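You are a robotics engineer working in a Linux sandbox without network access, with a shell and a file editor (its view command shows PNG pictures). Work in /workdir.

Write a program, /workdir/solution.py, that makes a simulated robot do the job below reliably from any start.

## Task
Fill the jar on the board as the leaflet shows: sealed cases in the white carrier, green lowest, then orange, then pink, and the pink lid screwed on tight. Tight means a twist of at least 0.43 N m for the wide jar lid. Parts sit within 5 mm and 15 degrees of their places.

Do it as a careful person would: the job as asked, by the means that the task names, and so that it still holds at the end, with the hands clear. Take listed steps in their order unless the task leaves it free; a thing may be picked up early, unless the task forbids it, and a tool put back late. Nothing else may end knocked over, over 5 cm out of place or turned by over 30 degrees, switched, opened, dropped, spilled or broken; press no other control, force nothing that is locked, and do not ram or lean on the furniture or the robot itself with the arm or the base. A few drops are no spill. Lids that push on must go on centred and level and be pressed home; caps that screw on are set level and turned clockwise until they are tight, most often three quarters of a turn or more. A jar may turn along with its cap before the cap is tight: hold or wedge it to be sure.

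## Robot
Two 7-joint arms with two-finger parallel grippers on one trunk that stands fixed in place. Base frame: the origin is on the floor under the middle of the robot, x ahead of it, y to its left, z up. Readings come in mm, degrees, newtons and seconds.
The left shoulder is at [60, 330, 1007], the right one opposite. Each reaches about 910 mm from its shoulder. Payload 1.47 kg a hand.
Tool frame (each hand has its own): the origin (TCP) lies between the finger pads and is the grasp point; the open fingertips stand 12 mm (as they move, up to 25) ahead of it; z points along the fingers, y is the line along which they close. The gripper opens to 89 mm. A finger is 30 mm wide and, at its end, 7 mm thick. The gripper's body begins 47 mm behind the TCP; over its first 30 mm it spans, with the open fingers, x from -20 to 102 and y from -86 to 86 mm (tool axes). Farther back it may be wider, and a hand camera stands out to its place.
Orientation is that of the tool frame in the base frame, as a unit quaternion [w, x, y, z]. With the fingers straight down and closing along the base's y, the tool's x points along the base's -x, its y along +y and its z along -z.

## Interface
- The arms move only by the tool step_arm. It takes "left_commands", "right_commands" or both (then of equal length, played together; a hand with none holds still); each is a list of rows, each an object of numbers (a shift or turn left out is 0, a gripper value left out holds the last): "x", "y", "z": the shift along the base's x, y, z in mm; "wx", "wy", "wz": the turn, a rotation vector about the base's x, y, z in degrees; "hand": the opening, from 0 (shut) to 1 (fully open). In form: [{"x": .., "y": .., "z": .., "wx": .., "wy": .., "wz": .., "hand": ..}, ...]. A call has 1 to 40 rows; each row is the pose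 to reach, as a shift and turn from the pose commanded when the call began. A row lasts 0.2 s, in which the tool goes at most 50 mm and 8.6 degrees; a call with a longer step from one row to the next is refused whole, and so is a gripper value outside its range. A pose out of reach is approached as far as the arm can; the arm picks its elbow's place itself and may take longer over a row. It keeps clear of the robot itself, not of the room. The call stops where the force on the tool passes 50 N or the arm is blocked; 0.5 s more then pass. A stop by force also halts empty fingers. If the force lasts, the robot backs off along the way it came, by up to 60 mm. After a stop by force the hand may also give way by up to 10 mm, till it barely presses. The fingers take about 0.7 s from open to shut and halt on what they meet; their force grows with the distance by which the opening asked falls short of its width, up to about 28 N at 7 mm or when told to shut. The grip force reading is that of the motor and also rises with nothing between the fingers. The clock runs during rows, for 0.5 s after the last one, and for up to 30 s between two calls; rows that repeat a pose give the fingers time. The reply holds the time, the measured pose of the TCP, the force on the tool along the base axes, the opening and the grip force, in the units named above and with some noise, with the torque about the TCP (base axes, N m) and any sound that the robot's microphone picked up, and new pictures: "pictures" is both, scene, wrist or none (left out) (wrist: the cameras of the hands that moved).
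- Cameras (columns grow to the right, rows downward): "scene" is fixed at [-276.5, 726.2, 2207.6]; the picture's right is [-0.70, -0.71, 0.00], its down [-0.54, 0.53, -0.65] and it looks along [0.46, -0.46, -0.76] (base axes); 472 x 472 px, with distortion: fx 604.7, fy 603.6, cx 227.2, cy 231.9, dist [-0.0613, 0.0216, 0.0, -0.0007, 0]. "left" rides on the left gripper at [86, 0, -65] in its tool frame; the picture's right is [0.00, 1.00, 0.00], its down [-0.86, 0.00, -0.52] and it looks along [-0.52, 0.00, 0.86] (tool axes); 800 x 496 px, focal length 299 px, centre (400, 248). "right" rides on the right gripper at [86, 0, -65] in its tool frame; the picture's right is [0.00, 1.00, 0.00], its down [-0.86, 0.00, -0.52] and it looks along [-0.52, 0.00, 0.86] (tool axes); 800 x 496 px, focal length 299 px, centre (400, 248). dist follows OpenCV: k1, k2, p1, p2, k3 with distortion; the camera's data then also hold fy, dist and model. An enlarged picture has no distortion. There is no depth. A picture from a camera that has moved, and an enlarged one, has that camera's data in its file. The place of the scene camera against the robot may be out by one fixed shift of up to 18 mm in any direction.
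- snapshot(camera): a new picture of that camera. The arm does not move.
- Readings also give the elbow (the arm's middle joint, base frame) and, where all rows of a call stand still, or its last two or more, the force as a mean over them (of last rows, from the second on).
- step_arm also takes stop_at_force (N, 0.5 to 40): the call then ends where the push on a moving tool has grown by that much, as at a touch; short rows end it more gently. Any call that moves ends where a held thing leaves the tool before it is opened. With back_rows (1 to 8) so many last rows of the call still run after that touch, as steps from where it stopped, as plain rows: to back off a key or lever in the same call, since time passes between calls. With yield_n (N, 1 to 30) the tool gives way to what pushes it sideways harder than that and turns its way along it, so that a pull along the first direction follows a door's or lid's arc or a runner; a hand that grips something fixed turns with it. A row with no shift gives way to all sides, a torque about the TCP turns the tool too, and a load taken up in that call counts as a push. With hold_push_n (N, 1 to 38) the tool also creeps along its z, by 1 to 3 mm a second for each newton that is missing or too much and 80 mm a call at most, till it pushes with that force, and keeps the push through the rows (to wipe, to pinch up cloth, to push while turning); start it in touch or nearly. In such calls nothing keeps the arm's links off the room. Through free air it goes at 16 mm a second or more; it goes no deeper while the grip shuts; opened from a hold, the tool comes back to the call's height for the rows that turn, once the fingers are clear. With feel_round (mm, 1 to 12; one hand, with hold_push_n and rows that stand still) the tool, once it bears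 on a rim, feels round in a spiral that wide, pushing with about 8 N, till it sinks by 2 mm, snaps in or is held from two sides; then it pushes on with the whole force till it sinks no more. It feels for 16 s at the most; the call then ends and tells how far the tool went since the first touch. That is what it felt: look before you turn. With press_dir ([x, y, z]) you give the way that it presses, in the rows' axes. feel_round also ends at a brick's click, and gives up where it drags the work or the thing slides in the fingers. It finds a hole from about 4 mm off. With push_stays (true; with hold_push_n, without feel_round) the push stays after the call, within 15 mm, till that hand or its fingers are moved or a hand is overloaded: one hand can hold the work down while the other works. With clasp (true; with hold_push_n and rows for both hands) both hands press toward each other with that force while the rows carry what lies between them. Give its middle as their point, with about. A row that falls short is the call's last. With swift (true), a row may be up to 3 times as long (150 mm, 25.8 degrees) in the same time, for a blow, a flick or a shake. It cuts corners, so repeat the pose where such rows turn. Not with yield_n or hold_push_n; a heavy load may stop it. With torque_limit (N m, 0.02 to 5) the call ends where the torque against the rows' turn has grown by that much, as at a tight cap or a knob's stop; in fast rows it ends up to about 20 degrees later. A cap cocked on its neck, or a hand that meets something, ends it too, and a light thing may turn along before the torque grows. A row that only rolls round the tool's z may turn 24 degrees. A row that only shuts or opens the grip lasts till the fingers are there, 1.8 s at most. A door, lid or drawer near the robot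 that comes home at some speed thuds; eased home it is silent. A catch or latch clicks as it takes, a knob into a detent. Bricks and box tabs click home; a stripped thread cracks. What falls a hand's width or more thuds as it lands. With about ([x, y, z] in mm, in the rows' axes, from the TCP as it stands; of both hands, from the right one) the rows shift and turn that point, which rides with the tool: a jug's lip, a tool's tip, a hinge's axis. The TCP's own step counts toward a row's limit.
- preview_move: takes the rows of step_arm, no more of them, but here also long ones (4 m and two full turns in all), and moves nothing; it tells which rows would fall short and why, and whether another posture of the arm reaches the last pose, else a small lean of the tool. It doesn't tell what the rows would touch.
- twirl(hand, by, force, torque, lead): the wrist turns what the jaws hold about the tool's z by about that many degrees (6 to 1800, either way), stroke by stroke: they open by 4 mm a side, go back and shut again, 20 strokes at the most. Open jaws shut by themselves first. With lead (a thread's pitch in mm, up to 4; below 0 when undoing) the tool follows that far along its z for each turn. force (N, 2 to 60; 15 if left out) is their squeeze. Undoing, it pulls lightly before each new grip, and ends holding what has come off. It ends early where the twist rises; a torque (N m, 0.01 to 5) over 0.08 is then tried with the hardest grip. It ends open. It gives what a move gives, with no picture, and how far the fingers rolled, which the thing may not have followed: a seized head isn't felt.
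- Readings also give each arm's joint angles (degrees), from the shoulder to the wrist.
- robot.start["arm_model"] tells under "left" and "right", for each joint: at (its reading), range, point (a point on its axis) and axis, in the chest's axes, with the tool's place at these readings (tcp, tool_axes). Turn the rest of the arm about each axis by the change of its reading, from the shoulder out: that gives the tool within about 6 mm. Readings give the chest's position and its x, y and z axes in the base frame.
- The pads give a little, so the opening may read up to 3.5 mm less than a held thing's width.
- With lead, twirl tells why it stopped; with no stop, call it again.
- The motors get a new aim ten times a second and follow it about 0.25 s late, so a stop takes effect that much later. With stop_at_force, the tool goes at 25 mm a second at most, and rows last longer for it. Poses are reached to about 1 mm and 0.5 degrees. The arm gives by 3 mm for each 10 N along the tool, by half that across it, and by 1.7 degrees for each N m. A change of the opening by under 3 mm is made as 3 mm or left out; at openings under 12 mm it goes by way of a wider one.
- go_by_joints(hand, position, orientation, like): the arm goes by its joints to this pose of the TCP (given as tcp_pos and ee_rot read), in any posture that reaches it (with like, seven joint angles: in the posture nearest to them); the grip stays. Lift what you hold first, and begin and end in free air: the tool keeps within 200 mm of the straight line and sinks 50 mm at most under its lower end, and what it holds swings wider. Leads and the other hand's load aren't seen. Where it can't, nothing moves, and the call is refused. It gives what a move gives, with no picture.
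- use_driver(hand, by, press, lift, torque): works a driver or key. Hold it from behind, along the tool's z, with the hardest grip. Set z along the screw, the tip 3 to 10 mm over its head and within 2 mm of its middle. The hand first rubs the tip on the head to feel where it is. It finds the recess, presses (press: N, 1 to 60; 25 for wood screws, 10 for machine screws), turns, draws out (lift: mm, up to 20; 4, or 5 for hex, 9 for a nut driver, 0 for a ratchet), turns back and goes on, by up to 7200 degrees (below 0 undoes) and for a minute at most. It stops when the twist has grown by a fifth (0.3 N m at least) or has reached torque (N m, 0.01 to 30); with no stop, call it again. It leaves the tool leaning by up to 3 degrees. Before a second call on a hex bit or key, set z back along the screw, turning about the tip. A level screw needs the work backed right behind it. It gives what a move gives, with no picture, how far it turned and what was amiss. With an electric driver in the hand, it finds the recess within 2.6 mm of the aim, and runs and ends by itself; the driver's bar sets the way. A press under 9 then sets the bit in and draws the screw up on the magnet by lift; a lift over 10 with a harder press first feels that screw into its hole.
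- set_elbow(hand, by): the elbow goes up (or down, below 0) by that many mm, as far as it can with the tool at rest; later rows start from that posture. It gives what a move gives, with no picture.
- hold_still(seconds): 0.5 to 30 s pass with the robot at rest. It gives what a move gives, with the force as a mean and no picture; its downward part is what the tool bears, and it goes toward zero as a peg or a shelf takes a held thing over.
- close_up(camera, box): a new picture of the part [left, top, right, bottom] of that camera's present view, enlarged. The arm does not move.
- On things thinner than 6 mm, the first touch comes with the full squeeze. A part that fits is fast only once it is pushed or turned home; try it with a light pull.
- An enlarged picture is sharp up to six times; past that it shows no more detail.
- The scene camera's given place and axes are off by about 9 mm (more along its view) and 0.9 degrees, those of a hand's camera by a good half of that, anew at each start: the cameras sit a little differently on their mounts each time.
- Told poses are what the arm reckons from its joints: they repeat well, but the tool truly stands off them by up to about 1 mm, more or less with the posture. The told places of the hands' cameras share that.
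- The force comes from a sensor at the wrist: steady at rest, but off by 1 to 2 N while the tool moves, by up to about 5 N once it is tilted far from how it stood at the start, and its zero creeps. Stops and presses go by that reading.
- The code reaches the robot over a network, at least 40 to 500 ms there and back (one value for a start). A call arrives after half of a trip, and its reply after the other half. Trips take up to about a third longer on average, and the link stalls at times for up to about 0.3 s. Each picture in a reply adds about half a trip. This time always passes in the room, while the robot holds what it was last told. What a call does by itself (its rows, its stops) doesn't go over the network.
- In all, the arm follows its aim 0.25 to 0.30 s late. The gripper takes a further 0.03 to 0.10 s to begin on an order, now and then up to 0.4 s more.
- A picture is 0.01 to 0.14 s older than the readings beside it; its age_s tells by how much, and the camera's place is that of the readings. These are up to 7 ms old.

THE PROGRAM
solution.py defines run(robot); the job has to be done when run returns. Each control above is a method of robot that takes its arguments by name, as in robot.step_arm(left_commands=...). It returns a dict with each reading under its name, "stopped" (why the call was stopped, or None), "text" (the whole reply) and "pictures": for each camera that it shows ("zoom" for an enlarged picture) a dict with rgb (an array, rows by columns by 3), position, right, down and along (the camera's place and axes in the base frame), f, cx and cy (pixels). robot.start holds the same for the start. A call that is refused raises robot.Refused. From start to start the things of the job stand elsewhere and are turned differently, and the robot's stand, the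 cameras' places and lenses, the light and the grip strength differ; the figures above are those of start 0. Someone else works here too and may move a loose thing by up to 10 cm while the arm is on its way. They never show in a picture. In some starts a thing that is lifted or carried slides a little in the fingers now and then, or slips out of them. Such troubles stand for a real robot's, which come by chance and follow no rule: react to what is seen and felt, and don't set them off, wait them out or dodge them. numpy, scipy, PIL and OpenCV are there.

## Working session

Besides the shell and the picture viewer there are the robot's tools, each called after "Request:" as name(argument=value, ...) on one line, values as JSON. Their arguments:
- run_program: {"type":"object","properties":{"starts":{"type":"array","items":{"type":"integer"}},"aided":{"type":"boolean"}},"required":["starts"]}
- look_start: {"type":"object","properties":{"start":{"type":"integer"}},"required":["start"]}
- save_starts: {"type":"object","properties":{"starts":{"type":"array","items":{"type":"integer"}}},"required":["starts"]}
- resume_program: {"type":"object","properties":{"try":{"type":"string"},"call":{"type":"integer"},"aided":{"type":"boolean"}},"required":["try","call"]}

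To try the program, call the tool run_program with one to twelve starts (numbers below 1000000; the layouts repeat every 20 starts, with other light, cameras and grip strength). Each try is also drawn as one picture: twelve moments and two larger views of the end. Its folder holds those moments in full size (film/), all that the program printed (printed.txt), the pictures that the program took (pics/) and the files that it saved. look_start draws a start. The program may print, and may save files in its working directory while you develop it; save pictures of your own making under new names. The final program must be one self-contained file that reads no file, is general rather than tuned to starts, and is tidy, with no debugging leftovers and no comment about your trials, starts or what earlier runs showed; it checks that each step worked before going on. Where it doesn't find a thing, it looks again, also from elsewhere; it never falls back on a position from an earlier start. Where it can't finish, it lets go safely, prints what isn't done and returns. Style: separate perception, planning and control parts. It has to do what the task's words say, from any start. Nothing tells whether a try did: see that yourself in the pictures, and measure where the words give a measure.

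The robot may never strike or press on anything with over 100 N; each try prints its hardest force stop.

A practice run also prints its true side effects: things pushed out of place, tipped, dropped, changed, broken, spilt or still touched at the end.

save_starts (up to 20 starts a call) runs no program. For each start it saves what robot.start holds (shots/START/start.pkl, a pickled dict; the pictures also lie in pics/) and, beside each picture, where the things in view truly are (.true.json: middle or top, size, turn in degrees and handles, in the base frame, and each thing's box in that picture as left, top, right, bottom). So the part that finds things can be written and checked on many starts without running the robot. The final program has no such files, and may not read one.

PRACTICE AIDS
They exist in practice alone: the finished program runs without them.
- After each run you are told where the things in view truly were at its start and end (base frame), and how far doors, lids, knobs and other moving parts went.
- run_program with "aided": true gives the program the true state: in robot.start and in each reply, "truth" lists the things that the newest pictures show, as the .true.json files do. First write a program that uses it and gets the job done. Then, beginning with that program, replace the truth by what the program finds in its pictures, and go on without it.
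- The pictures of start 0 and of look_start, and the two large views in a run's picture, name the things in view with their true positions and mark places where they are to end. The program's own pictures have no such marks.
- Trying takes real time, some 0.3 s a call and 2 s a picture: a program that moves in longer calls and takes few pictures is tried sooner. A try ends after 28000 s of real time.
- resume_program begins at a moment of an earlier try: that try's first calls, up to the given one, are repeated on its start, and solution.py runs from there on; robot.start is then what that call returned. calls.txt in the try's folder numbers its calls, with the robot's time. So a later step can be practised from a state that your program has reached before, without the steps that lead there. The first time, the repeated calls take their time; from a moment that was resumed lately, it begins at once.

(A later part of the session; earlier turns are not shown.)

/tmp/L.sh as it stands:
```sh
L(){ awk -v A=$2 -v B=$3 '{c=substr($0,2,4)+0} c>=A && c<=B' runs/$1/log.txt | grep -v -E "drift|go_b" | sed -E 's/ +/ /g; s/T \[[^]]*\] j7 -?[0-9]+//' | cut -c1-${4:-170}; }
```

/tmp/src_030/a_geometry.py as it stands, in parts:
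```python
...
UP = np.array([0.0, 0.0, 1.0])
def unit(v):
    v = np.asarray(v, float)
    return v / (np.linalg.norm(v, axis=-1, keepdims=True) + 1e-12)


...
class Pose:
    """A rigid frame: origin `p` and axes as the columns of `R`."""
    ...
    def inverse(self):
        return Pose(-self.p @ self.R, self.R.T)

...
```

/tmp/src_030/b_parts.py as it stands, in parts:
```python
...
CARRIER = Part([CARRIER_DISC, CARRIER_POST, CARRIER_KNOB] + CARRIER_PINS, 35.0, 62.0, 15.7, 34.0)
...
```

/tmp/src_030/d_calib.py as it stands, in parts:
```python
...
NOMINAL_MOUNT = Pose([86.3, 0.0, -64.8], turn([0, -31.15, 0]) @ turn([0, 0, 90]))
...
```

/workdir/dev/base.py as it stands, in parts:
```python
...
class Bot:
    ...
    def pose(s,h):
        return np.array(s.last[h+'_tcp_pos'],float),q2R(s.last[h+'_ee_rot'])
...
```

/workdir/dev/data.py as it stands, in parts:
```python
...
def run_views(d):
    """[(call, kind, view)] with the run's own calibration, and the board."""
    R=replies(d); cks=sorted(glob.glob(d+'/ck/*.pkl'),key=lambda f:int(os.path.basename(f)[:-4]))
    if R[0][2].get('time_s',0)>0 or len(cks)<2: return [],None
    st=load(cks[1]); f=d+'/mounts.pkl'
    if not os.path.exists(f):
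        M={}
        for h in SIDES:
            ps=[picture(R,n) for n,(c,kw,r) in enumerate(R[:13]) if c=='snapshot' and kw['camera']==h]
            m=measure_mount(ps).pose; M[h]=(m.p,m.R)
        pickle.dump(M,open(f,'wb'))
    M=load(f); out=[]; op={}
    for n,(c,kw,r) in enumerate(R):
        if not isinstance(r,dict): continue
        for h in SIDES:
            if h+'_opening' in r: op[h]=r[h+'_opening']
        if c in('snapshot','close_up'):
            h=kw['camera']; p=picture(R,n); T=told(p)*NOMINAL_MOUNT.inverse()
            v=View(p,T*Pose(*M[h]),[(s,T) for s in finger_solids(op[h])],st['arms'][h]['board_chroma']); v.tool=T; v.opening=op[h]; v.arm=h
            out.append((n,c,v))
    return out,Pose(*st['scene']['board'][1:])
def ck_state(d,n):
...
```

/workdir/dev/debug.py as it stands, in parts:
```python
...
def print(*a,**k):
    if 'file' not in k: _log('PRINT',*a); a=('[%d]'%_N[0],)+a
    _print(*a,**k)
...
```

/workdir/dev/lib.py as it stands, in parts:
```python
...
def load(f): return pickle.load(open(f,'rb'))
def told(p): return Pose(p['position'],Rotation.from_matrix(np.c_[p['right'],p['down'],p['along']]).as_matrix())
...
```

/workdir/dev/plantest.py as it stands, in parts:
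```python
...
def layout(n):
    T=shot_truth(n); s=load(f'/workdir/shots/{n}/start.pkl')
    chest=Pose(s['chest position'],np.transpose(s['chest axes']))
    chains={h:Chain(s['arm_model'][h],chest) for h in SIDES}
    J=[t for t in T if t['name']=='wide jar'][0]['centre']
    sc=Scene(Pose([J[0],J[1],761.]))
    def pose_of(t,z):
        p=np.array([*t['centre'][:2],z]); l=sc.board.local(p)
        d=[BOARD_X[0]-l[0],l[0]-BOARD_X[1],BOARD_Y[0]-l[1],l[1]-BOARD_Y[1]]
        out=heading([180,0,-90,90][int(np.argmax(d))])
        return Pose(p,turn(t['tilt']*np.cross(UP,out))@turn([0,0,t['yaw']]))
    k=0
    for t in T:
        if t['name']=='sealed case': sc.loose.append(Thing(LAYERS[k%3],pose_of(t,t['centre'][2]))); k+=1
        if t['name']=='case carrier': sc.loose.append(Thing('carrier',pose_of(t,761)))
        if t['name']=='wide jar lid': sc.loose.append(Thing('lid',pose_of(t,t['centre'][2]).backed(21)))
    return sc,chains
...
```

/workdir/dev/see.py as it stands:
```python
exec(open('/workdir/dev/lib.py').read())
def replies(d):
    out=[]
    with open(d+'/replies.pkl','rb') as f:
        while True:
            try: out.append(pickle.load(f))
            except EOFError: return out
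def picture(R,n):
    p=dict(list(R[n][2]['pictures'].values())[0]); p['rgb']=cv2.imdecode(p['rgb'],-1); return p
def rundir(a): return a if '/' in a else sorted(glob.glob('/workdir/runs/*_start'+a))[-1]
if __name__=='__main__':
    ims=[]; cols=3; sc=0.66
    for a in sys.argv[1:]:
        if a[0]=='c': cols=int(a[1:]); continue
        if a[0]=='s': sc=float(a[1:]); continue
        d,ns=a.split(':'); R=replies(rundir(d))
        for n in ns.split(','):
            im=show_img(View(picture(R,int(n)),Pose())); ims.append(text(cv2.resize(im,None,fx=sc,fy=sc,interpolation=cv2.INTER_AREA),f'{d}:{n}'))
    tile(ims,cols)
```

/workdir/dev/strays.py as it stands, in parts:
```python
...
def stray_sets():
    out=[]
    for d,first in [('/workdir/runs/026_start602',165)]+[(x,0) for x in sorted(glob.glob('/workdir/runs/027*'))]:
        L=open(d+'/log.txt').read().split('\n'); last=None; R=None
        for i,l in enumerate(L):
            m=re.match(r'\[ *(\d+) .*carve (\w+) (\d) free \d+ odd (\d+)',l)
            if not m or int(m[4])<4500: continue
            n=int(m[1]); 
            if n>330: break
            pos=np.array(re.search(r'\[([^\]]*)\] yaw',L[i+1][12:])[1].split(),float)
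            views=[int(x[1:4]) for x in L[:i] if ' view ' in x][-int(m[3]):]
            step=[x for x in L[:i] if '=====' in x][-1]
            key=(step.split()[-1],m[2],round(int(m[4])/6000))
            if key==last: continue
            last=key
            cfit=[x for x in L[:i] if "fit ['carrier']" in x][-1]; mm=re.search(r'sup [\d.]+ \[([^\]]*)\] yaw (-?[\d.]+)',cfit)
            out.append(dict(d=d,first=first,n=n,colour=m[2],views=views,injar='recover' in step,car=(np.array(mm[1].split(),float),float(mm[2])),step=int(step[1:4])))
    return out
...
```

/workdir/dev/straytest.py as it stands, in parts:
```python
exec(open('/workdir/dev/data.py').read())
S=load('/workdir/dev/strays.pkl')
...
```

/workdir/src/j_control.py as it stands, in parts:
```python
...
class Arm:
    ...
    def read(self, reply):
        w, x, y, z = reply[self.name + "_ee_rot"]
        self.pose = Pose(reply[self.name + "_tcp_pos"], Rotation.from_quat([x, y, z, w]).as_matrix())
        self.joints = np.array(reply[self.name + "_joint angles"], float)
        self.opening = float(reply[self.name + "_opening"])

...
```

```bash
cd /workdir; . /tmp/L.sh; L 030_start660 76 130 175 | grep -v -E "spot (pink|lid|orange)" | head -70; echo; echo ======661; L 030_start661 196 252 150 | grep -v -E " step |spot (pink|lid|orange)"
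```

```text
[ 76 143.2] find_held sup 0.69 [ 4.3 -0. 23.7] yaw -131.5 tilt 179.4
[ 76 143.2] fit ['carrier'] sup 0.59 [637.1 11.7 765.1] yaw 59.9 tilt 0.0 moved [-2.5 1.1 0.5 -0. -0. -0.3]
[ 77 144.9] l step [648. -8.3 896.1] err [-0.6 -0.1 0.3 0.1 -0. -0.1] open 35.0 F [-0.8, -1.0, 0.3]  
[ 78 148.0] l step touch [648.6 -8.4 835.7] err [ 0. -0.2 -0.3 -0.1 0.2 -0. ] open 35.0 F [-0.2, -0.4, 0.8]  
[ 79 149.1] l step [648.6 -8.4 835.9] err [ 0. -0.2 -0.1 0. 0.1 -0. ] open 38.8 F [-0.3, -0.2, 0.8]  
[ 80 150.7] l step [651. -10.4 924.2] err [-0.4 -0.7 -0.8 -0.1 -0.1 -0.2] open 38.8 F [-0.1, -0.1, 0.3]  
[ 81 150.7] fit ['carrier'] sup 0.65 [637.4 11.4 765.4] yaw 60.3 tilt 0.0 moved [ 0.4 -0.3 0.4 0. -0. 0.4]
[ 81 150.7] BAYS 3 g0: -15° 2.6 -0.2 z0.2 t0 s0.70 l0.64 | g1: -1° -0.0 -0.1 z0.1 t1 s0.63 l0.61 | g2: 2° -0.5 -0.9 z0.1 t0 s0.60 l0.29
[ 81 150.7] ===== lift_carrier
[ 81 150.7] plan lifting 0.5s ('left', 'carrier', '[637.4 11.4 765.4] yaw 60.3 tilt 0.0', 'grip', 'w 16 slant 0 tip [ 0. 0. 72.]', 'bay', None, 'goal', '[504.5 10.5 760. ] yaw
[ 83 157.6] l step [637.6 11.3 972.9] err [ 0.2 -0.1 -0.1 -0.2 -0. -0. ] open 33.8 F [-0.2, -0.1, 0.3]  
[ 84 157.6] fit ['carrier'] sup 0.68 [638.5 10.8 765.4] yaw 60.3 tilt 0.0 moved [ 1. -0.6 -0. 0. -0. 0.1]
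[ 85 159.2] l step [638.1 10.7 893.1] err [-0.4 -0.1 0.7 -0.2 -0. -0.1] open 33.8 F [-0.4, -0.2, 1.1]  
[ 86 160.8] l hold [638. 10.7 892.7] err [-0.5 -0.1 0.3 -0.2 -0. -0.1] open 33.8 F [-0.3, -0.4, 0.4]  
[ 87 161.8] l step [637.9 11.1 880.6] err [-0.6 0.3 0.2 -0.2 -0. -0.1] open 33.8 F [-0.1, -0.2, 0.4]  
[ 88 163.3] l step touch [638.4 10.9 862.5] err [-0.1 0.1 0.1 -0.2 -0. -0.1] open 33.8 F [-0.4, -0.2, 0.6]  
[ 89 164.3] l step [638.3 10.8 862.3] err [-0.2 -0. -0.1 -0.2 -0. -0.1] open 15.6 F [-0.4, 0.0, 0.7]  
[ 90 165.6] l step [635.8 8.5 866. ] err [-0. -0.1 0. -0.2 -0. 0.2] open 15.6 F [-0.1, 0.1, -0.1]  
[ 91 170.2] l step touch [635.6 8.7 963.9] err [-0.2 0.1 -0.1 -0.2 0.1 0.2] open 15.6 F [-0.4, -0.1, -0.5]  
[ 92 171.8] l hold [635.7 8.7 964. ] err [-0.1 0.1 0. -0.2 -0. 0.2] open 15.6 F [-0.3, 0.1, -0.9]  
[ 93 177.0] l step touch [637.3 10.1 862.2] err [ 0.3 -0.4 2.7 -0.3 -0. 0.2] open 15.6 F [-0.1, -0.2, 1.0]  stopped in row 21 (left hand): the force on the tool changed by as 
[ 94 178.3] l step [636.9 11. 862.3] err [-0.4 0.9 0.1 0. 0. 0. ] open 33.8 F [-0.3, 0.0, 0.5]  
[ 95 179.7] l step [636.6 10.9 925. ] err [-0.7 0.6 -0. 0.3 -0. -0.5] open 33.8 F [-0.2, 0.0, 0.1]  
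[ 97 180.9] find_carrier_in_jar sup 0.59 [ 1.3 -0.4 4.6] yaw 60.5 tilt 0.0
[ 97 180.9] BAYS 3 g0: -14° 2.5 -0.1 z0.2 t0 s0.68 l0.50 | g1: -1° 0.6 -0.4 z0.2 t1 s0.66 l0.62 | g2: 2° -0.5 -1.3 z-0.0 t1 s0.63 l0.63
[ 97 180.9] fit_jar sup 0.46 [638.3 10.2 760.5] yaw 0.3 tilt 0.0
[ 97 180.9] CARRIER [-0. 0. 0.2] yaw 0.2 tilt 0.0 
[ 97 180.9] PRINT Trouble: the carrier does not come out of the jar.
[ 97 180.9] ===== recover
[ 98 180.9] find_carrier_in_jar sup 0.60 [-0.2 -0. 4.4] yaw 60.1 tilt 0.0
[ 98 180.9] BAYS 3 g0: -15° 2.4 -0.1 z0.2 t0 s0.67 l0.50 | g1: -1° 0.5 -0.3 z0.1 t1 s0.66 l0.61 | g2: 1° -0.6 -1.3 z0.0 t0 s0.62 l0.62
[ 98 180.9] fit_jar sup 0.45 [638.5 10.2 760.1] yaw 0.4 tilt 0.0
[ 98 180.9] CARRIER [-0.3 0.4 0.8] yaw 0.1 tilt 0.0 
[ 98 180.9] ===== lift_carrier
[ 98 180.9] plan lifting 0.4s ('left', 'carrier', '[638.1 10.2 764.9] yaw 60.5 tilt 0.0', 'grip', 'w 16 slant 0 tip [ 0. 0. 72.]', 'bay', None, 'goal', '[506. 9.3 760.1] yaw 9
[ 99 180.9] fit ['carrier'] sup 0.65 [638. 10.1 765.2] yaw 60.3 tilt 0.0 moved [-0.1 -0. 0.3 0. -0. -0.1]
[100 187.5] l step [638.3 10.4 892.7] err [ 0.3 0.3 0.5 -0. -0. -0.1] open 33.8 F [-0.3, 0.5, 0.5]  
[101 189.1] l hold [638.2 10.2 892.5] err [ 0.2 0.1 0.3 -0. -0. -0.1] open 33.8 F [-0.3, 0.2, 0.5]  
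[102 189.9] l step [638.2 10.1 880.7] err [ 0.2 -0. 0.5 -0. -0. -0.1] open 33.8 F [-0.5, 0.0, 0.5]  
[103 191.4] l step touch [637.9 10.3 862.1] err [-0.1 0.2 -0.1 -0. -0. -0.1] open 33.8 F [-0.7, 0.1, 0.4]  
[104 192.7] l step [637.8 10.3 862.2] err [-0.2 0.2 0. -0. -0. -0.1] open 15.6 F [-0.7, 0.1, 0.5]  
[105 193.7] l step [636.7 7.7 865.4] err [-0.3 0.2 -0.6 0. -0. -0.2] open 15.6 F [-0.3, 0.3, -0.2]  
[106 198.4] l step touch [637.2 7.8 963.7] err [ 0.2 0.3 -0.3 0. -0. -0.2] open 15.6 F [-0.6, 0.0, -0.2]  
[107 200.0] l hold [637.2 7.8 963.9] err [ 0.2 0.3 -0.1 0. -0. -0.2] open 15.6 F [-0.5, 0.1, -0.3]  
[108 201.1] l step [636.8 7.3 973.1] err [-0.2 -0.2 0.1 0. -0. -0.3] open 15.6 F [-0.5, 0.3, 0.1]  
[110 204.3] l step [506.2 9.9 887.3] err [ 0.2 0.6 0.3 -0.1 -0.1 0.3] open 15.6 F [-0.5, 0.2, 0.3]  
[111 204.3] find_held sup 0.58 [-0.5 -0.3 95.3] yaw 142.8 tilt 179.5
[112 206.6] l step touch [506. 8.5 863.2] err [-0.2 -0.7 -0.2 0.1 -0.2 -0.1] open 15.6 F [-0.4, 0.1, -0.4]  
[113 207.9] l step touch [506. 8.8 857.1] err [-0.2 -0.4 3.2 -0. -0.3 -0.1] open 15.6 F [-0.3, 0.3, 0.6]  stopped in row 2 (left hand): the force on the tool changed by as muc
[114 209.2] l step [506. 8.8 857.1] err [0. 0. 0. 0. 0. 0.] open 33.8 F [-0.5, 0.4, 0.4]  
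[115 211.1] l step [506.3 10.1 973.1] err [ 0.3 0.8 0.1 -0. 0. 0. ] open 33.8 F [-0.3, 0.1, 0.6]  
[115 211.1] ===== set_right
[117 213.0] fit ['carrier'] sup 0.76 [506.2 8.6 761.8] yaw 89.7 tilt 0.3 moved [-0.1 -0.3 0.1 0. 0. -0.2]
[117 213.0] BAYS 3 g0: -15° 3.0 -0.3 z-0.0 t2 s0.65 l0.69 | g1: -3° 0.7 -1.6 z-0.2 t1 s0.65 l0.58 | g2: -1° -1.9 -2.6 z-0.2 t1 s0.69 l0.23
[117 213.0] plan straightening ('left', array([506.4, 39.1, 807.8]), 'to', array([506.1, 36.1, 807.8]))
[119 222.8] l step [506.2 38.5 925.3] err [-0.2 -0.6 0.2 -0.1 -0.1 -0.2] open 12.9 F [-0.3, 0.0, 0.3]  
[120 224.5] l step [506.9 39.1 822.3] err [ 0.6 0. 0.5 -0.1 0.1 -0.1] open 12.9 F [-0.4, 0.3, 0.7]  
[121 226.2] l step touch [506.9 38.9 808. ] err [ 0.5 -0.2 6.2 -0.1 0.1 -0.1] open 12.9 F [-0.4, -0.1, 1.0]  stopped in row 5 (left hand): the force on the tool changed by as 
[122 229.7] l step [507. 37. 808.] err [0. 0. 0. 0. 0. 0.] open 12.9 F [0.1, 0.4, 3.7]  
[123 231.5] l step [505.2 38.1 922.6] err [-1.2 -1. -2.5 0.4 0.2 -0.2] open 12.9 F [-0.1, 0.2, 0.1]  
[124 232.8] l step [505.1 38. 922.6] err [-1.3 -1.1 -2.5 0.4 0.2 -0.2] open 44.8 F [-0.4, 0.1, 0.5]  
[126 240.3] l step [506. 9.1 972.7] err [ 0.2 0.5 -0.3 -0. -0.2 -0. ] open 33.8 F [-0.5, -0.1, 0.5]  
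[127 240.3] fit ['carrier'] sup 0.74 [506.5 8.6 761.8] yaw 89.6 tilt 0.3 moved [ 0.3 -0. 0. 0. 0. -0.1]
[127 240.3] BAYS 3 g0: -0° 0.9 0.7 z-0.2 t1 s0.64 l0.70 | g1: -3° 0.8 -1.6 z-0.2 t1 s0.65 l0.58 | g2: -1° -1.9 -2.6 z-0.2 t1 s0.69 l0.23
[127 240.3] ===== place_carrier
[127 240.3] plan knob_move 0.5s ('left', 'carrier', '[506.5 8.6 761.8] yaw 89.6 tilt 0.3', 'grip', 'w 16 slant 0 tip [ 0. 0. 72.]', 'bay', None, 'goal', '[638.5 10.2 764.1] ya
[128 240.3] spot carrier sup 0.67 [506.3 8.8 762.2] yaw 90.0 tilt 0.0 rested [506.9 8.7 760.1] 
[128 240.3] fit ['carrier'] sup 0.67 [506.3 8.8 762.2] yaw 90.0 tilt 0.2 moved [-0.2 0.2 0.4 -0.2 0.2 0.4]
[128 240.3] plan knob_move 0.2s ('left', 'carrier', '[506.9 8.7 760.1] yaw 90.0 tilt 0.0', 'grip', 'w 16 slant 0 tip [ 0. 0. 72.]', 'bay', None, 'goal', '[638.5 10.2 764.1] ya
[129 248.2] l step [506.9 8.3 887.5] err [ 0. -0.4 0.5 0.1 -0. 0.1] open 33.8 F [-0.2, -0.3, 0.8]  

======661
[196 364.7] find_held sup 0.60 [ 0.6 0.1 25.1] yaw 99.5 tilt 178.3
[200 371.7] ===== pack_case
[200 371.7] plan case_move 0.1s ('left', 'pink', '[444. -40.7 770.4] yaw 0.0 tilt 0.3', 'grip', 2, 'bay', 2, 'goal', '[562.9 -42. 814.2] yaw 178.7 til
[202 378.1] fit ['pink'] sup 0.63 [445.5 -40.3 768.1] yaw 0.2 tilt 0.6 moved [ 1.5 0.4 -2.3 0.3 -0.2 0.2]
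[203 378.1] fit ['pink'] sup 0.74 [444.9 -40.3 769.5] yaw 0.1 tilt 0.6 moved [-0.4 -0.1 0.9 0.6 0.2 -0.1]
[203 378.1] plan case_move 0.1s ('left', 'pink', '[445.2 -40.3 768.6] yaw 0.1 tilt 0.0', 'grip', 2, 'bay', 2, 'goal', '[562.9 -42. 814.2] yaw 178.7 ti
[205 382.2] fit ['pink'] sup 0.73 [445.3 -40.5 769.3] yaw -0.2 tilt 0.2 moved [ 0.1 -0.2 0.7 0.2 -0.1 -0.3]
[211 392.9] find_held sup 0.84 [-3.3 -0. 23.1] yaw 17.3 tilt 179.1
[211 392.9] fit ['carrier'] sup 0.71 [590.1 -42.2 765.7] yaw -61.3 tilt 0.0 moved [-0.3 0.4 0.1 -0. 0. -0. ]
[216 400.9] fit ['carrier'] sup 0.67 [590.4 -42.2 765.8] yaw -61.3 tilt 0.0 moved [ 0.3 -0. 0.1 -0. -0. -0. ]
[216 400.9] BAYS 9 p0: 1° 0.9 1.0 z-0.1 t1 s0.84 l0.71 | p1: 0° 0.7 -0.5 z-0.2 t0 s0.84 l0.70 | p2: -0° -0.3 0.2 z-0.3 t1 s0.79 l0.71
[219 408.8] find_carrier_in_jar sup 0.27 [-0.5 0.4 4.1] yaw -29.8 tilt 0.0
[219 408.8] find_lid_on_jar sup 0.25 [-3.8 -3.4 86.4] yaw -0.0 tilt 8.1
[219 408.8] fit_jar sup 0.24 [585.8 -39.9 759.8] yaw 0.4 tilt 0.0
[219 408.8] PRINT Trouble: the jar is not seen where it was.
[219 408.8] ===== survey
[224 417.5] measure_mount sup 0.88 [-1.8 -0.6 3.5] yaw 0.3 tilt 0.4
[225 417.5] measure_mount sup 0.80 [-3. -2.3 7. ] yaw 0.0 tilt 0.4
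[225 417.5] find_board sup 0.37 [589.3 -39.7 759.2] yaw -0.0 tilt 0.0
[233 431.4] fit_jar sup 0.22 [588.5 -39.9 760.5] yaw 0.2 tilt 0.0
[233 431.4] fit_jar sup 0.29 [589. -40.1 760.8] yaw -0.4 tilt 0.0
[233 431.4] spot carrier sup 0.18 [ 597.4 -215.8 759.5] yaw -42.6 tilt 0.0 rested [ 596.9 -214.5 760.8] 
[233 431.4] spot carrier sup 0.21 [ 443. -267.3 761.4] yaw -25.2 tilt 0.0 rested [ 443. -267.5 760.8] 
[233 431.4] ===== place_carrier
[236 441.7] spot carrier sup 0.20 [ 599.6 -216.1 761.8] yaw -39.7 tilt 0.0 rested [ 599.9 -217. 760.8] 
[239 449.1] spot carrier sup 0.28 [735.4 -85.5 761.1] yaw -71.4 tilt 0.0 rested [744.9 -82.8 749.8] 
[241 454.6] spot carrier sup 0.25 [ 273.6 -209.9 760.8] yaw -115.1 tilt 0.0 rested [ 266.3 -209.6 749.8] 
[244 463.1] spot carrier sup 0.25 [792.2 286.4 761.5] yaw -83.7 tilt 0.0 rested [803.2 291.6 749.8] 
[246 468.8] spot carrier sup 0.21 [724.2 289. 762.6] yaw -61.9 tilt 0.0 rested [728.5 301.7 749.8] 
[249 478.9] spot carrier sup 0.23 [ 745.2 -173.9 760.9] yaw -114.4 tilt 0.0 rested [ 751.1 -178.3 749.8] 
[249 478.9] PRINT Trouble: no carrier was found.
[249 478.9] ===== recover
[252 486.8] find_carrier_in_jar sup 0.55 [-0.4 -1.5 3.9] yaw -60.5 tilt 0.0
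[252 486.8] find_lid_on_jar sup 0.16 [-3.6 -2.5 86.7] yaw -0.1 tilt 13.6
[252 486.8] BAYS 9 p0: -0° 0.5 0.3 z0.1 t1 s0.72 l0.69 | p1: 1° 0.1 0.2 z0.0 t0 s0.76 l0.69 | p2: 0° 0.3 0.4 z-0.3 t0 s0.72 l0.75
[252 486.8] fit_jar sup 0.41 [586.2 -39.8 759.9] yaw -0.4 tilt 0.0
[252 486.8] CARRIER [2.7 1.2 0.8] yaw -0.5 tilt 0.0 off
[252 486.8] ===== centre_carrier
```

```bash
cd /workdir; python3 dev/see.py 661:216,219,252 c3 s0.66; cat src/e_models.py
```

```text
# =====================================================================================
# Perception: how the parts look
# =====================================================================================

# Colour as (log red/green, log blue/green), less that of the board in the same light.
CHROMA = {"green": (-1.1, -0.3), "orange": (0.52, -0.72), "pink": (0.68, 0.6),
          "lid": (0.12, 0.35), "white": (-0.17, 0.27)}
TO_CHROMA = np.array([[1.0, -1.0, 0.0], [0.0, -1.0, 1.0]])


def away_from(colour):
    """The change of log colour at the edge of a thing of this colour, whatever the shade."""
    return -unit(np.array(CHROMA[colour]) @ TO_CHROMA)


def silhouette(solid, view, pose, spacing, contrast):
    pixels = view.project(pose.apply(solid.corners))
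    ring = cv2.convexHull(pixels.astype(np.float32), returnPoints=False)[:, 0]
    ring = np.r_[ring, ring[:1]]
    run = np.r_[0, np.cumsum(np.linalg.norm(np.diff(pixels[ring], axis=0), axis=1))]
    middle = solid.corners.mean(0)
    count = int(np.clip(run[-1] / (spacing * view.scale(pose.apply(middle))), 4, 200))
    at = (np.arange(count) + 0.5) * run[-1] / count
    k = np.clip(np.searchsorted(run, at) - 1, 0, len(ring) - 2)
    a, b = solid.corners[ring[k]], solid.corners[ring[k + 1]]
    points = a + (b - a) * ((at - run[k]) / (run[k + 1] - run[k] + 1e-9))[:, None]
    return Outline(points, unit(b - a), unit(points - middle), np.ones((count, 1)) * contrast)


def polygon(corners, count, contrast=ANY):
    """The sides of a flat polygon, short of its corners."""
    corners = np.asarray(corners, float)
    return joined(line(a + 0.15 * (b - a), b - 0.15 * (b - a), count, unit((a + b) / 2 - corners.mean(0)), contrast)
                  for a, b in zip(corners, np.roll(corners, 1, axis=0)))


# How far (mm) edges are sought, round by round, when a pose is known well, fairly and roughly.
CLOSE_REACHES = (2.5, 1.8, 1.2, 0.8)
FAIR_REACHES, WIDE_REACHES = (4, *CLOSE_REACHES), (6, 4, *CLOSE_REACHES)


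@dataclass
class Model:
    """The look of a part: (solid, spacing, contrast) bodies and (outline, facing) marks on them."""
    bodies: list
    marks: list = field(default_factory=list)
    faint: float = 0.04
    load: list = field(default_factory=list)  # poses of the cases that it carries

    def fit(self, views, pose, freedom, reaches=CLOSE_REACHES):
        blur = 1.0 / views[0].scale(pose.p)
        return fit_outline(views, self.outline, pose, freedom, reaches, self.faint, max(0.4, 0.65 * blur))

    def outline(self, view, pose):
        """The edges that the view should show."""
        eye = pose.local(view.camera.p)
        pieces = [silhouette(solid, view, pose, spacing, contrast) for solid, spacing, contrast in self.bodies]
        pieces += [mark[(unit(eye - mark.points) * facing).sum(1) > 0.25] for mark, facing in self.marks]
        outline = joined(pieces)
        if len(self.bodies) > 1:
            for solid, _, _ in self.bodies:
                outline = outline[~solid.hides(outline.points, eye, -0.3)]
        return outline[view.behind((CASE_BLOCK, pose * case) for case in self.load).sees(pose.apply(outline.points))]


SEAL_TOP = np.array([[5.9, -5.1, 9.1], [15.5, -5.1, 9.1], [15.5, 5.1, 9.1], [5.9, 5.1, 9.1]])
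SEAL_SIDE = np.array([[17.2, -5.1, -5.8], [17.2, -5.1, 6.7], [17.2, 5.1, 6.7], [17.2, 5.1, -5.8]])


def case_model(colour):
    off_seal = unit(-away_from(colour) - 0.6 * BRIGHTER)
    return Model([(CASE_BODY, 2.0, away_from(colour))],
                 [(polygon(SEAL_TOP, 5, off_seal), UP), (polygon(SEAL_SIDE, 3, off_seal), heading(0))], faint=0.06)


OFF_WHITE = unit(away_from("white") - 0.35 * BRIGHTER)
CARRIER_MODEL = Model(
    [(CARRIER_DISC, 5.0, OFF_WHITE), (CARRIER_POST, 4.0, ANY), (CARRIER_KNOB, 2.0, ANY)]
    + [(pin, 4.0, OFF_WHITE) for pin in CARRIER_PINS],
    [(polygon(CARRIER_POST.corners[3:], 5), UP)], faint=0.025)
LID_MODEL = Model([(LID_CAP, 4.0, away_from("lid"))])
MODELS = {"carrier": CARRIER_MODEL, "lid": LID_MODEL, **{colour: case_model(colour) for colour in LAYERS}}

BOARD_EDGES = polygon([[BOARD_X[i], BOARD_Y[j], 0] for i, j in ((0, 0), (1, 0), (1, 1), (0, 1))], 24,
                      unit([0.4, 0.4, -0.8]))
JAR_MODEL = Model([(JAR_FOOT, 5.0, away_from("white"))] + [(chock, 3.0, BRIGHTER) for chock in CHOCKS])


def jar_outline(view, pose):
    """Foot, chocks and those stretches of the rim that the thread does not cross."""
    eye = unit(pose.local(view.camera.p)[:2])
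    outer = circle(JAR_MOUTH + 2, JAR_HEIGHT, 90, away_from("white"))
    inner = circle(JAR_MOUTH, JAR_HEIGHT, 90, -away_from("white"))
    rim = outer[outer.outward[:, :2] @ eye < -0.1] + inner[inner.outward[:, :2] @ eye > 0.7]
    return Model(JAR_MODEL.bodies, [(rim, UP)]).outline(view, pose)
```

View /tmp/a.png

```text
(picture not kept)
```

```bash
cd /workdir; cat src/c_core.py src/d_calib.py
```

```text
# =====================================================================================
# Perception: pictures and the fitting of outlines
# =====================================================================================


class View:
    """A picture and the pose of the camera that took it (x right, y down, z ahead)."""

    def __init__(self, picture, camera, screens=(), board_chroma=(0.25, -0.32)):
        self.camera = camera
        self.screens = list(screens)  # (solid, pose) of what is in the way
        self.board_chroma = np.array(board_chroma)
        self.f = float(picture["f"])
        self.centre = np.array([picture["cx"], picture["cy"]], float) - 0.5
        self.rgb = np.asarray(picture["rgb"], np.float32)
        self.size = np.array(self.rgb.shape[1::-1])
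        self.smooth = cv2.GaussianBlur(self.rgb, (0, 0), 0.8) + np.float32(0.04 * np.percentile(self.rgb[::4, ::4], 90) + 1)
        self.log = np.log(self.smooth)

    def within(self, frame):
        """The same view, with all places counted in another frame."""
        view, back = copy.copy(self), frame.inverse()
        view.camera = back * self.camera
        view.screens = [(solid, back * where) for solid, where in self.screens]
        return view

    def behind(self, screens):
        """The same view, with more things that may be in the way."""
        view = copy.copy(self)
        view.screens = self.screens + list(screens)
        return view

    def project(self, points):
        q = self.camera.local(points)
        return self.centre + self.f * q[..., :2] / np.maximum(q[..., 2:], 1e-3)

    def rays(self, pixels):
        q = (np.asarray(pixels, float) - self.centre) / self.f
        return np.concatenate([q, np.ones_like(q[..., :1])], axis=-1) @ self.camera.R.T

    def on_level(self, pixels, z):
        """Where the rays through these pixels meet the height z."""
        rays = self.rays(pixels)
        return self.camera.p + rays * (z - self.camera.p[2]) / np.minimum(rays[..., 2:], -1e-3)

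    def scale(self, point):
        """Pixels per mm at a point."""
        return self.f / max(self.camera.local(point)[2], 1.0)

    def shows(self, pixels, margin=2):
        return np.all((pixels >= margin) & (pixels <= self.size - 1 - margin), axis=-1)

    def sees(self, points):
        """Which points have nothing between them and the camera."""
        seen = np.ones(len(points), bool)
        for solid, where in self.screens:
            seen &= ~solid.hides(where.local(points), where.local(self.camera.p), 1.0)
        return seen


def sample(image, pixels):
    """Bilinear samples of an image at an array of pixel places (..., 2)."""
    pixels = np.asarray(pixels, np.float32)
    flat = pixels.reshape(-1, 2)
    padded = np.zeros((-(-len(flat) // 512) * 512, 2), np.float32)
    padded[:len(flat)] = flat
    values = cv2.remap(image, padded.reshape(-1, 512, 2), None, cv2.INTER_LINEAR,
                       borderMode=cv2.BORDER_REPLICATE)
    return values.reshape(len(padded), -1)[:len(flat)].reshape(pixels.shape[:-1] + image.shape[2:])


@dataclass
class Outline:
    """Points on the edges of a thing, in its own frame."""
    points: np.ndarray
    tangents: np.ndarray
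    outward: np.ndarray   # any direction that leads from the thing across the edge
    contrast: np.ndarray  # expected change of log colour on the way out; zero if unknown

    def __getitem__(self, keep):
        return Outline(self.points[keep], self.tangents[keep], self.outward[keep], self.contrast[keep])

    def __add__(self, other):
        return Outline(*(np.concatenate([a, b]) for a, b in zip(vars(self).values(), vars(other).values())))

    def __len__(self):
        return len(self.points)


GAMMA = 2.2  # a lens blurs light, not pixel values
BRIGHTER = np.ones(3) / np.sqrt(3)
ANY = np.zeros(3)


def line(start, end, count, outward, contrast=ANY):
    points = np.linspace(np.array(start, float), np.array(end, float), count)
    same = np.ones((count, 1))
    return Outline(points, same * unit(points[-1] - points[0]), same * outward, same * contrast)


def circle(radius, z, count, contrast=ANY):
    angles = np.arange(count) * 360.0 / count
    return Outline(radius * heading(angles) + z * UP, heading(angles + 90), heading(angles),
                   np.ones((count, 1)) * contrast)


def joined(outlines):
    outlines = list(outlines)
    return sum(outlines[1:], outlines[0])


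def project_outline(view, pose, outline):
    """Pixel places of an outline and its outward normals in the picture."""
    pixels = view.project(pose.apply(outline.points))
    along = unit(view.project(pose.apply(outline.points + 0.05 * outline.tangents)) - pixels)
    normals = np.stack([along[:, 1], -along[:, 0]], axis=1)
    out = view.project(pose.apply(outline.points + 0.05 * outline.outward)) - pixels
    return pixels, normals * np.where((normals * out).sum(1) < 0, -1, 1)[:, None]


def find_edges(view, pixels, normals, contrast, reach, width):
    """For each point the offset (px) along its normal to the best edge, and that edge's strength."""
    spacing = max(0.5, reach / 16)
    offsets = span(reach + 6 * spacing, spacing)
    sideways = np.linspace(-width, width, 5)[:, None, None, None] * (normals[:, ::-1] * [1, -1])[:, None]
    places = pixels[:, None] + offsets[:, None] * normals[:, None] + sideways
    profiles = sample(view.smooth, places).mean(0) ** GAMMA
    slopes = ndimage.gaussian_filter1d(profiles, 1.4, axis=1, order=1, mode="nearest") * 3.5 / GAMMA
    slopes = (slopes / ndimage.gaussian_filter1d(profiles, 6.0 / spacing, axis=1, mode="nearest"))[:, 5:-5]
    offsets = offsets[5:-5]
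    known = contrast.any(1)[:, None]
    strength = np.where(known, (slopes * contrast[:, None]).sum(2), np.linalg.norm(slopes, axis=2))
    peaks = (strength[:, 1:-1] >= strength[:, :-2]) & (strength[:, 1:-1] >= strength[:, 2:])
    nearness = np.exp(-0.8 * (offsets[1:-1] / reach) ** 2)
    best = np.argmax(np.where(peaks, strength[:, 1:-1] * nearness, -1), axis=1) + 1
    rows = np.arange(len(best))
    before, at, after = (strength[rows, best + k] for k in (-1, 0, 1))
    vertex = np.clip(0.5 * (after - before) / (2 * at - before - after + 1e-9), -0.5, 0.5)
    return offsets[best] + vertex * spacing, np.where(peaks[rows, best - 1], np.maximum(at, 0), 0)


@dataclass
class Fit:
    pose: Pose
    support: float  # share of the outline that lies on an edge of the picture


def fit_outline(views, outline_of, pose, freedom, reaches, faint=0.08, tolerance=0.4):
    """Move a pose till the thing's outline lies on the edges of the pictures.

    outline_of(view, pose) gives the outline that a view should show. `freedom` holds the spread
    allowed for the shift and the turn about the first pose, `reaches` how far (mm) edges are sought
    in each round, and `faint` the strength below which an edge counts less.
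    """
    first, support = pose, 0.0
    stiffness = np.r_[1 / np.maximum(np.array(freedom, float), 1e-3), 1 / 0.15] ** 2
    for reach in reaches:
        rows, misses, weights = [], [], []
        for view in views:
            outline = outline_of(view, pose)
            pixels, normals = project_outline(view, pose, outline)
            seen = view.shows(pixels, 3)
            if not seen.any():
                continue
            outline, pixels, normals = outline[seen], pixels[seen], normals[seen]
            scale = view.scale(pose.apply(outline.points.mean(0)))
            offsets, strength = find_edges(view, pixels, normals, outline.contrast,
                                           max(reach * scale, 1.5), max(0.6 * scale, 1.0))
            columns = [((view.project(pose.stepped(step).apply(outline.points)) - pixels) * normals).sum(1)
                       for step in 0.01 * np.eye(6)]
            # The last column lets the whole outline swell a little, as blur makes it do.
            rows.append(np.c_[np.array(columns).T / (0.01 * scale), np.ones(len(pixels))])
            misses.append(offsets / scale)
            weights.append(strength ** 2 / (strength ** 2 + faint ** 2))
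        if not rows:
            return Fit(pose, 0.0)
        rows, misses, weights = map(np.concatenate, (rows, misses, weights))
        strayed, step = np.r_[first.step_to(pose), 0], np.zeros(7)
        for width in (reach, reach / 2, reach / 3, reach / 4, reach / 4):
            width = max(width, tolerance / 2)
            w = weights / (1 + ((misses - rows @ step) / width) ** 2) ** 2 / (2 * width) ** 2
            step = np.linalg.solve(rows.T @ (rows * w[:, None]) + np.diag(stiffness),
                                   rows.T @ (w * misses) - stiffness * strayed)
        pose = pose.stepped(step)
        support = float(np.mean(weights * np.exp(-0.5 * ((misses - rows @ step) / tolerance) ** 2)))
    return Fit(pose, support)
# =====================================================================================
# Perception: where a hand's camera truly sits
# =====================================================================================

NOMINAL_MOUNT = Pose([86.3, 0.0, -64.8], turn([0, -31.15, 0]) @ turn([0, 0, 90]))

# Edges of a fully open finger as its camera sees them, in the tool frame: ends, points, way out.
FINGER_EDGES = (
    ((8.0, 44.7, 11.3), (-11.0, 44.7, 11.3), 12, (0, -1, 0.3)),
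    ((-15.0, 44.53, 6.0), (-15.0, 44.52, -22.0), 16, (-0.3, -1, 0)),
    ((15.15, 51.85, 9.0), (15.15, 51.88, 1.6), 8, (0.3, 1, 0)),
    ((7.65, 58.4, -1.0), (7.65, 58.49, -17.5), 12, (0.3, 1, 0)),
    ((14.45, 48.0, 11.12), (14.45, 50.8, 11.12), 4, (1, 0, 1)),
)


def measure_mount(pictures):
    """The camera's pose in the tool frame, from the outline of the open fingers in its pictures."""
    views = [View(picture, NOMINAL_MOUNT) for picture in pictures]
    outline = joined(line(np.multiply(a, mirror), np.multiply(b, mirror), count, np.multiply(out, mirror), BRIGHTER)
                     for mirror in ((1, 1, 1), (1, -1, 1)) for a, b, count, out in FINGER_EDGES)
    normals = project_outline(views[0], Pose(), outline)[1]
    shift = np.zeros(3)
    for across, along, step, gap in ((18, 40, 1.5, 4), (2, 3, 0.5, 2)):
        shifts = shift + grid(span(across, step), span(across, step), span(along, 1.5 * step)) @ NOMINAL_MOUNT.R.T
        pixels = views[0].project(outline.points + shifts[:, None])
        score = 0
        for view in views:
            grey = cv2.GaussianBlur(view.log.mean(2), (0, 0), 1.0)
            rise = sample(grey, pixels + gap * normals) - sample(grey, pixels - gap * normals)
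            score = score + np.clip(rise, -0.7, 0.7).mean(1)
        shift = shifts[np.argmax(score)]
    fit = fit_outline(views, lambda view, pose: outline, Pose(shift), [6, 6, 8, 1.2, 1.2, 1.2],
                      [1.5, 1.0, 0.7, 0.5], faint=0.15, tolerance=0.2)
    return Fit(fit.pose.inverse() * NOMINAL_MOUNT, fit.support)
```

```bash
cd /workdir; cat > dev/centre_data.py <<'E'
exec(open('/workdir/dev/data.py').read())
out=[]
for d in sorted(glob.glob('/workdir/runs/0[12][0-9]_start*')):
    if not os.path.exists(d+'/log.txt') or not os.path.exists(d+'/ck'): continue
    L=open(d+'/log.txt').read().split('\n')
    calls=[int(l[1:4]) for l in L if ' CARRIER ' in l]
    if not calls: continue
    R=replies(d)
    if R[0][2].get('time_s',0)>0 or not R[0][2].get('truth'): continue
    cks=set(int(os.path.basename(f)[:-4]) for f in glob.glob(d+'/ck/*.pkl'))
    for n in calls:
        T=R[n][2].get('truth'); T=T.get('things',[]) if isinstance(T,dict) else T
        c=[x for x in T if x['name']=='case carrier']; j=[x for x in T if x['name']=='wide jar']
        if not c or not j: continue
        m=min([k for k in cks if k>=n] or [max(cks)])
        s,arms,_=ck_state(d,m)
        if s.carrier is None or m-n>10: continue
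        h=R[n][1]['camera']; p=dict(list(R[n][2]['pictures'].values())[0]); Tt=told(p)*NOMINAL_MOUNT.inverse()
        op=next(x[2][h+'_opening'] for x in R[n::-1] if isinstance(x[2],dict) and h+'_opening' in x[2])
        pk={k:getattr(v,'pose',v) for k,v in s.packed.items()}
        if any(not isinstance(v,Pose) for v in pk.values()): continue
        out.append(dict(d=d,n=n,h=h,p=p,tool=(Tt.p,Tt.R),mount=(arms[h]['mount'].p,arms[h]['mount'].R),op=op,chroma=arms[h]['board_chroma'],board=(s.board.p,s.board.R),carrier=(s.carrier.pose.p,s.carrier.pose.R),packed={k:(v.p,v.R) for k,v in pk.items()},tc=c[0],tj=j[0]))
    del R
pickle.dump(out,open('/tmp/centre.pkl','wb')); print(len(out))
E
time python3 dev/centre_data.py; python3 - <<'E'
exec(open('/workdir/dev/lib.py').read())
D=load('/tmp/centre.pkl'); E=[]
for x in D:
    T=Pose(*x['tool']); u=unit(T.R[:,0]*[1,1,0]); v=np.cross(UP,u)
    ec=x['carrier'][0]-x['tc']['centre']; ej=x['board'][0]-x['tj']['centre']; e=ec-ej
    E.append([e[0],e[1],e@u,e@v,ec@u,ec@v,ej@u,ej@v,len(x['packed']),x['h']=='left'])
E=np.array(E); print(E.mean(0)); print(E.std(0))
for lo,hi in((0,0),(1,3),(4,6),(7,9)):
    k=(E[:,8]>=lo)&(E[:,8]<=hi); print(lo,hi,k.sum(),E[k].mean(0),E[k].std(0)[:8])
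for l in(0,1):
    k=E[:,9]==l; print(l,k.sum(),E[k].mean(0))
print(x['tc'],x['tj'])
E
```

```text
Traceback (most recent call last):
  File "/workdir/dev/centre_data.py", line 12, in <module>
    T=R[n][2].get('truth'); T=T.get('things',[]) if isinstance(T,dict) else T
      ~^^^
IndexError: list index out of range

real	0m6.691s
user	0m2.628s
sys	0m1.608s
Traceback (most recent call last):
  File "<stdin>", line 2, in <module>
  File "<string>", line 6, in load
FileNotFoundError: [Errno 2] No such file or directory: '/tmp/centre.pkl'
```

```bash
cd /workdir; sed -i "s/    for n in calls:/    for n in [c for c in calls if c<len(R)]:/; s/runs\/0\[12\]\[0-9\]_start/runs\/02[0-9]_start/" dev/centre_data.py; time python3 dev/centre_data.py; cat > /tmp/t2.py <<'E'
exec(open('/workdir/dev/lib.py').read())
D=load('/tmp/centre.pkl'); E=[]
for x in D:
    T=Pose(*x['tool']); u=unit(T.R[:,0]*[1,1,0]); v=np.cross(UP,u)
    ec=x['carrier'][0]-x['tc']['centre']; ej=x['board'][0]-x['tj']['centre']; e=ec-ej
    E.append([e[0],e[1],e@u,e@v,ec@u,ec@v,ej@u,ej@v,len(x['packed']),x['h']=='left'])
E=np.array(E); print(E.mean(0)); print(E.std(0))
for lo,hi in((0,0),(1,3),(4,6),(7,9)):
    k=(E[:,8]>=lo)&(E[:,8]<=hi); print(lo,hi,k.sum(),E[k].mean(0),E[k].std(0)[:8])
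for l in(0,1):
    k=E[:,9]==l; print(l,k.sum(),E[k].mean(0))
print(x['tc'],x['tj'])
E
python3 /tmp/t2.py
```

```text
Traceback (most recent call last):
  File "/workdir/dev/centre_data.py", line 18, in <module>
    h=R[n][1]['camera']; p=dict(list(R[n][2]['pictures'].values())[0]); Tt=told(p)*NOMINAL_MOUNT.inverse()
      ~~~~~~~^^^^^^^^^^
KeyError: 'camera'

real	0m11.297s
user	0m5.116s
sys	0m3.849s
Traceback (most recent call last):
  File "/tmp/t2.py", line 2, in <module>
    D=load('/tmp/centre.pkl'); E=[]
  File "<string>", line 6, in load
FileNotFoundError: [Errno 2] No such file or directory: '/tmp/centre.pkl'
```

```bash
cd /workdir; sed -i "s/if c<len(R)\]/if c<len(R) and R[c][0]=='close_up']/" dev/centre_data.py; time python3 dev/centre_data.py; python3 /tmp/t2.py
```

```text
193
[ 0.27  0.19 -0.38  0.06 -0.45  0.13 -0.07  0.07  2.75  0.38]
[0.57 0.54 0.59 0.47 0.76 0.55 0.69 0.49 2.46 0.48]
0 0 38 [ 0.44  0.46 -0.64  0.11 -0.94  0.27 -0.3   0.16  0.    0.05] [0.33 0.47 0.45 0.3  0.71 0.59 0.58 0.49]
1 3 88 [ 0.36  0.29 -0.41  0.02 -0.18  0.07  0.24  0.05  1.62  0.4 ] [0.4  0.32 0.42 0.36 0.71 0.44 0.61 0.45]
4 6 53 [ 0.21 -0.07 -0.41  0.16 -0.62  0.15 -0.2  -0.    5.15  0.58] [0.72 0.72 0.65 0.69 0.65 0.64 0.66 0.46]
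7 9 14 [-0.52 -0.19  0.6  -0.16 -0.27 -0.01 -0.88  0.15  8.14  0.36] [0.6  0.5  0.66 0.29 0.74 0.57 0.52 0.75]
0 120 [ 0.32  0.36 -0.49  0.08 -0.72  0.13 -0.23  0.05  2.16  0.  ]
1 73 [ 0.19 -0.1  -0.21  0.04 -0.02  0.13  0.19  0.09  3.71  1.  ]
{'name': 'case carrier', 'centre': [438.0, -40.0, 809.0], 'size': [101.0, 101.0, 89.0], 'yaw': 60.0, 'tilt': 0, 'foot_top_z': [765.0, 854.0]} {'name': 'wide jar', 'centre': [437.0, -40.0, 810.0], 'size': [126.0, 126.0, 98.0], 'yaw': -90.0, 'tilt': 0, 'foot_top_z': [761.0, 859.0]}
real	0m8.424s
user	0m4.991s
sys	0m2.619s
```

```bash
cd /workdir; cat > /tmp/t.py <<'E'
exec(open('/workdir/dev/data.py').read())
for d in sorted(glob.glob('/workdir/runs/0[12][0-9]_start*')):
    if not os.path.exists(d+'/replies.pkl') or not os.path.exists(d+'/log.txt') or 'twir' not in open(d+'/log.txt').read(): continue
    R=replies(d)
    if not R[0][2].get('truth'): continue
    k=[n for n,r in enumerate(R) if r[0]=='twirl'][0]; o=[]
    for n in range(max(0,k-22),len(R)):
        if R[n][0] in('close_up','snapshot'):
            T=R[n][2].get('truth'); T=T.get('things',[]) if isinstance(T,dict) else T
            c=[x for x in T if x['name']=='case carrier']; j=[x for x in T if x['name']=='wide jar']
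            if c: o.append((n-k,[int(v) for v in c[0]['centre'][:2]],int(c[0]['yaw']),j and ([int(v) for v in j[0]['centre'][:2]],int(j[0]['yaw']))))
    print(d[-12:],R[k][1]['hand'],o[0],o[-2:])
E
python3 /tmp/t.py; . /tmp/L.sh; L 030_start670 276 285 200; L 030_start662 249 258 200
```

```text
027_start621 right (-19, [588, -40], -60, ([588, -40], -90)) [(-1, [590, -41], -59, ([588, -40], -90)), (2, [590, -41], -57, ([587, -40], -88))]
027_start622 right (-19, [436, -40], 60, ([437, -40], -90)) [(-1, [438, -41], 59, ([438, -40], -90)), (2, [436, -42], 60, ([437, -41], -90))]
027_start625 right (-19, [438, 61], -60, ([437, 60], -90)) [(-1, [439, 61], -60, ([438, 60], -90)), (2, [438, 61], -59, ([437, 60], -89))]
[276 534.4] find_held sup 0.63 [-0.2 -0. 57.4] yaw -154.0 tilt 179.8
[276 534.4] fit_jar sup 0.49 [488.5 9.5 760.6] yaw 0.5 tilt 0.0
[277 536.0] l step [488.6 8.6 921.4] err [ 0.3 -0.9 0.3 0.2 -0.1 0. ] open 27.4 F [-0.6, 0.5, 0.0]  
[278 537.8] l step touch [488.6 9.2 907. ] err [ 0.3 -0.3 8.1 0.3 0.2 0. ] open 27.4 F [-1.2, 2.3, 1.7]  stopped in row 5 (left hand): the force on the tool changed by as much 
[279 539.8] l step [488.5 8.9 907.1] err [-0.1 -0.3 0.1 0. 0. 0. ] open 46.0 F [-0.6, 0.2, 0.3]  
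[280 539.8] find_lid_on_jar sup 0.61 [-0.2 1.7 88.5] yaw 0.0 tilt 0.2
[281 558.9] l twir [487.8 10.6 903.5] err [0. 0. 0. 0. 0. 0.] open 41.0 F [-0.6, 0.1, 0.0]  it turns too hard, or the strokes slip, at about 0.47 N m fingers rolled: 270.0; strokes: 3; stopped: it tur
[282 560.0] l step [487.8 10.6 903.5] err [0. 0. 0. 0. 0. 0.] open 46.0 F [-0.5, 0.1, 0.1]  
[283 560.0] find_lid_on_jar sup 0.58 [-1.4 1.1 84.3] yaw -0.0 tilt 0.4
[284 561.5] l step [488. 11.1 925.5] err [ 0.3 0.5 -0.1 0. 0. 0. ] open 46.0 F [-0.2, 0.1, 0.3]  
[284 561.5] ===== leave
[285 563.9] PRINT Done: the jar is filled and its lid is tight.
[249 531.6] find_held sup 0.49 [-0.3 0.1 50.2] yaw 55.9 tilt 179.7
[249 531.6] fit_jar sup 0.48 [437.3 -41.7 760.8] yaw -0.4 tilt 0.0
[250 534.5] r step [437.4 -41. 914.3] err [ 0.6 0.6 0.3 0.1 0.1 -0.1] open 27.7 F [-0.1, 0.1, 0.1]  
[251 536.5] r step touch [436.5 -40.9 899.4] err [-0.3 0.7 7.6 0.1 -0. -0.1] open 27.7 F [-0.4, 0.7, 0.6]  stopped in row 5 (right hand): the force on the tool changed by as muc 
[252 537.8] r step [436.8 -41.2 899.4] err [ 0.3 -0.3 0. 0. 0.1 0. ] open 46.4 F [0.0, 0.1, 0.5]  
[253 537.8] find_lid_on_jar sup 0.52 [-1. 0.3 88.5] yaw 0.0 tilt 0.2
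[254 556.0] r twir [436.7 -40.5 896.5] err [0. 0. 0. 0. 0. 0.] open 41.0 F [0.0, 0.4, 0.4]  the twist at the wrist rose to the torque asked for fingers rolled: 240.0; strokes: 3; stopped: the twist at
[255 557.3] r step [436.7 -40.5 896.5] err [0. 0. 0. 0. 0. 0.] open 46.4 F [0.0, 0.3, 0.4]  
[256 557.3] find_lid_on_jar sup 0.69 [-0.4 -0.2 84.7] yaw -0.0 tilt 0.3
[257 559.6] r step [436.5 -39.7 926.5] err [-0.2 0.7 0.7 0. 0. 0. ] open 46.4 F [0.2, 0.4, 0.5]  
[257 559.6] ===== leave
[258 565.1] PRINT Done: the jar is filled and its lid is tight.
```

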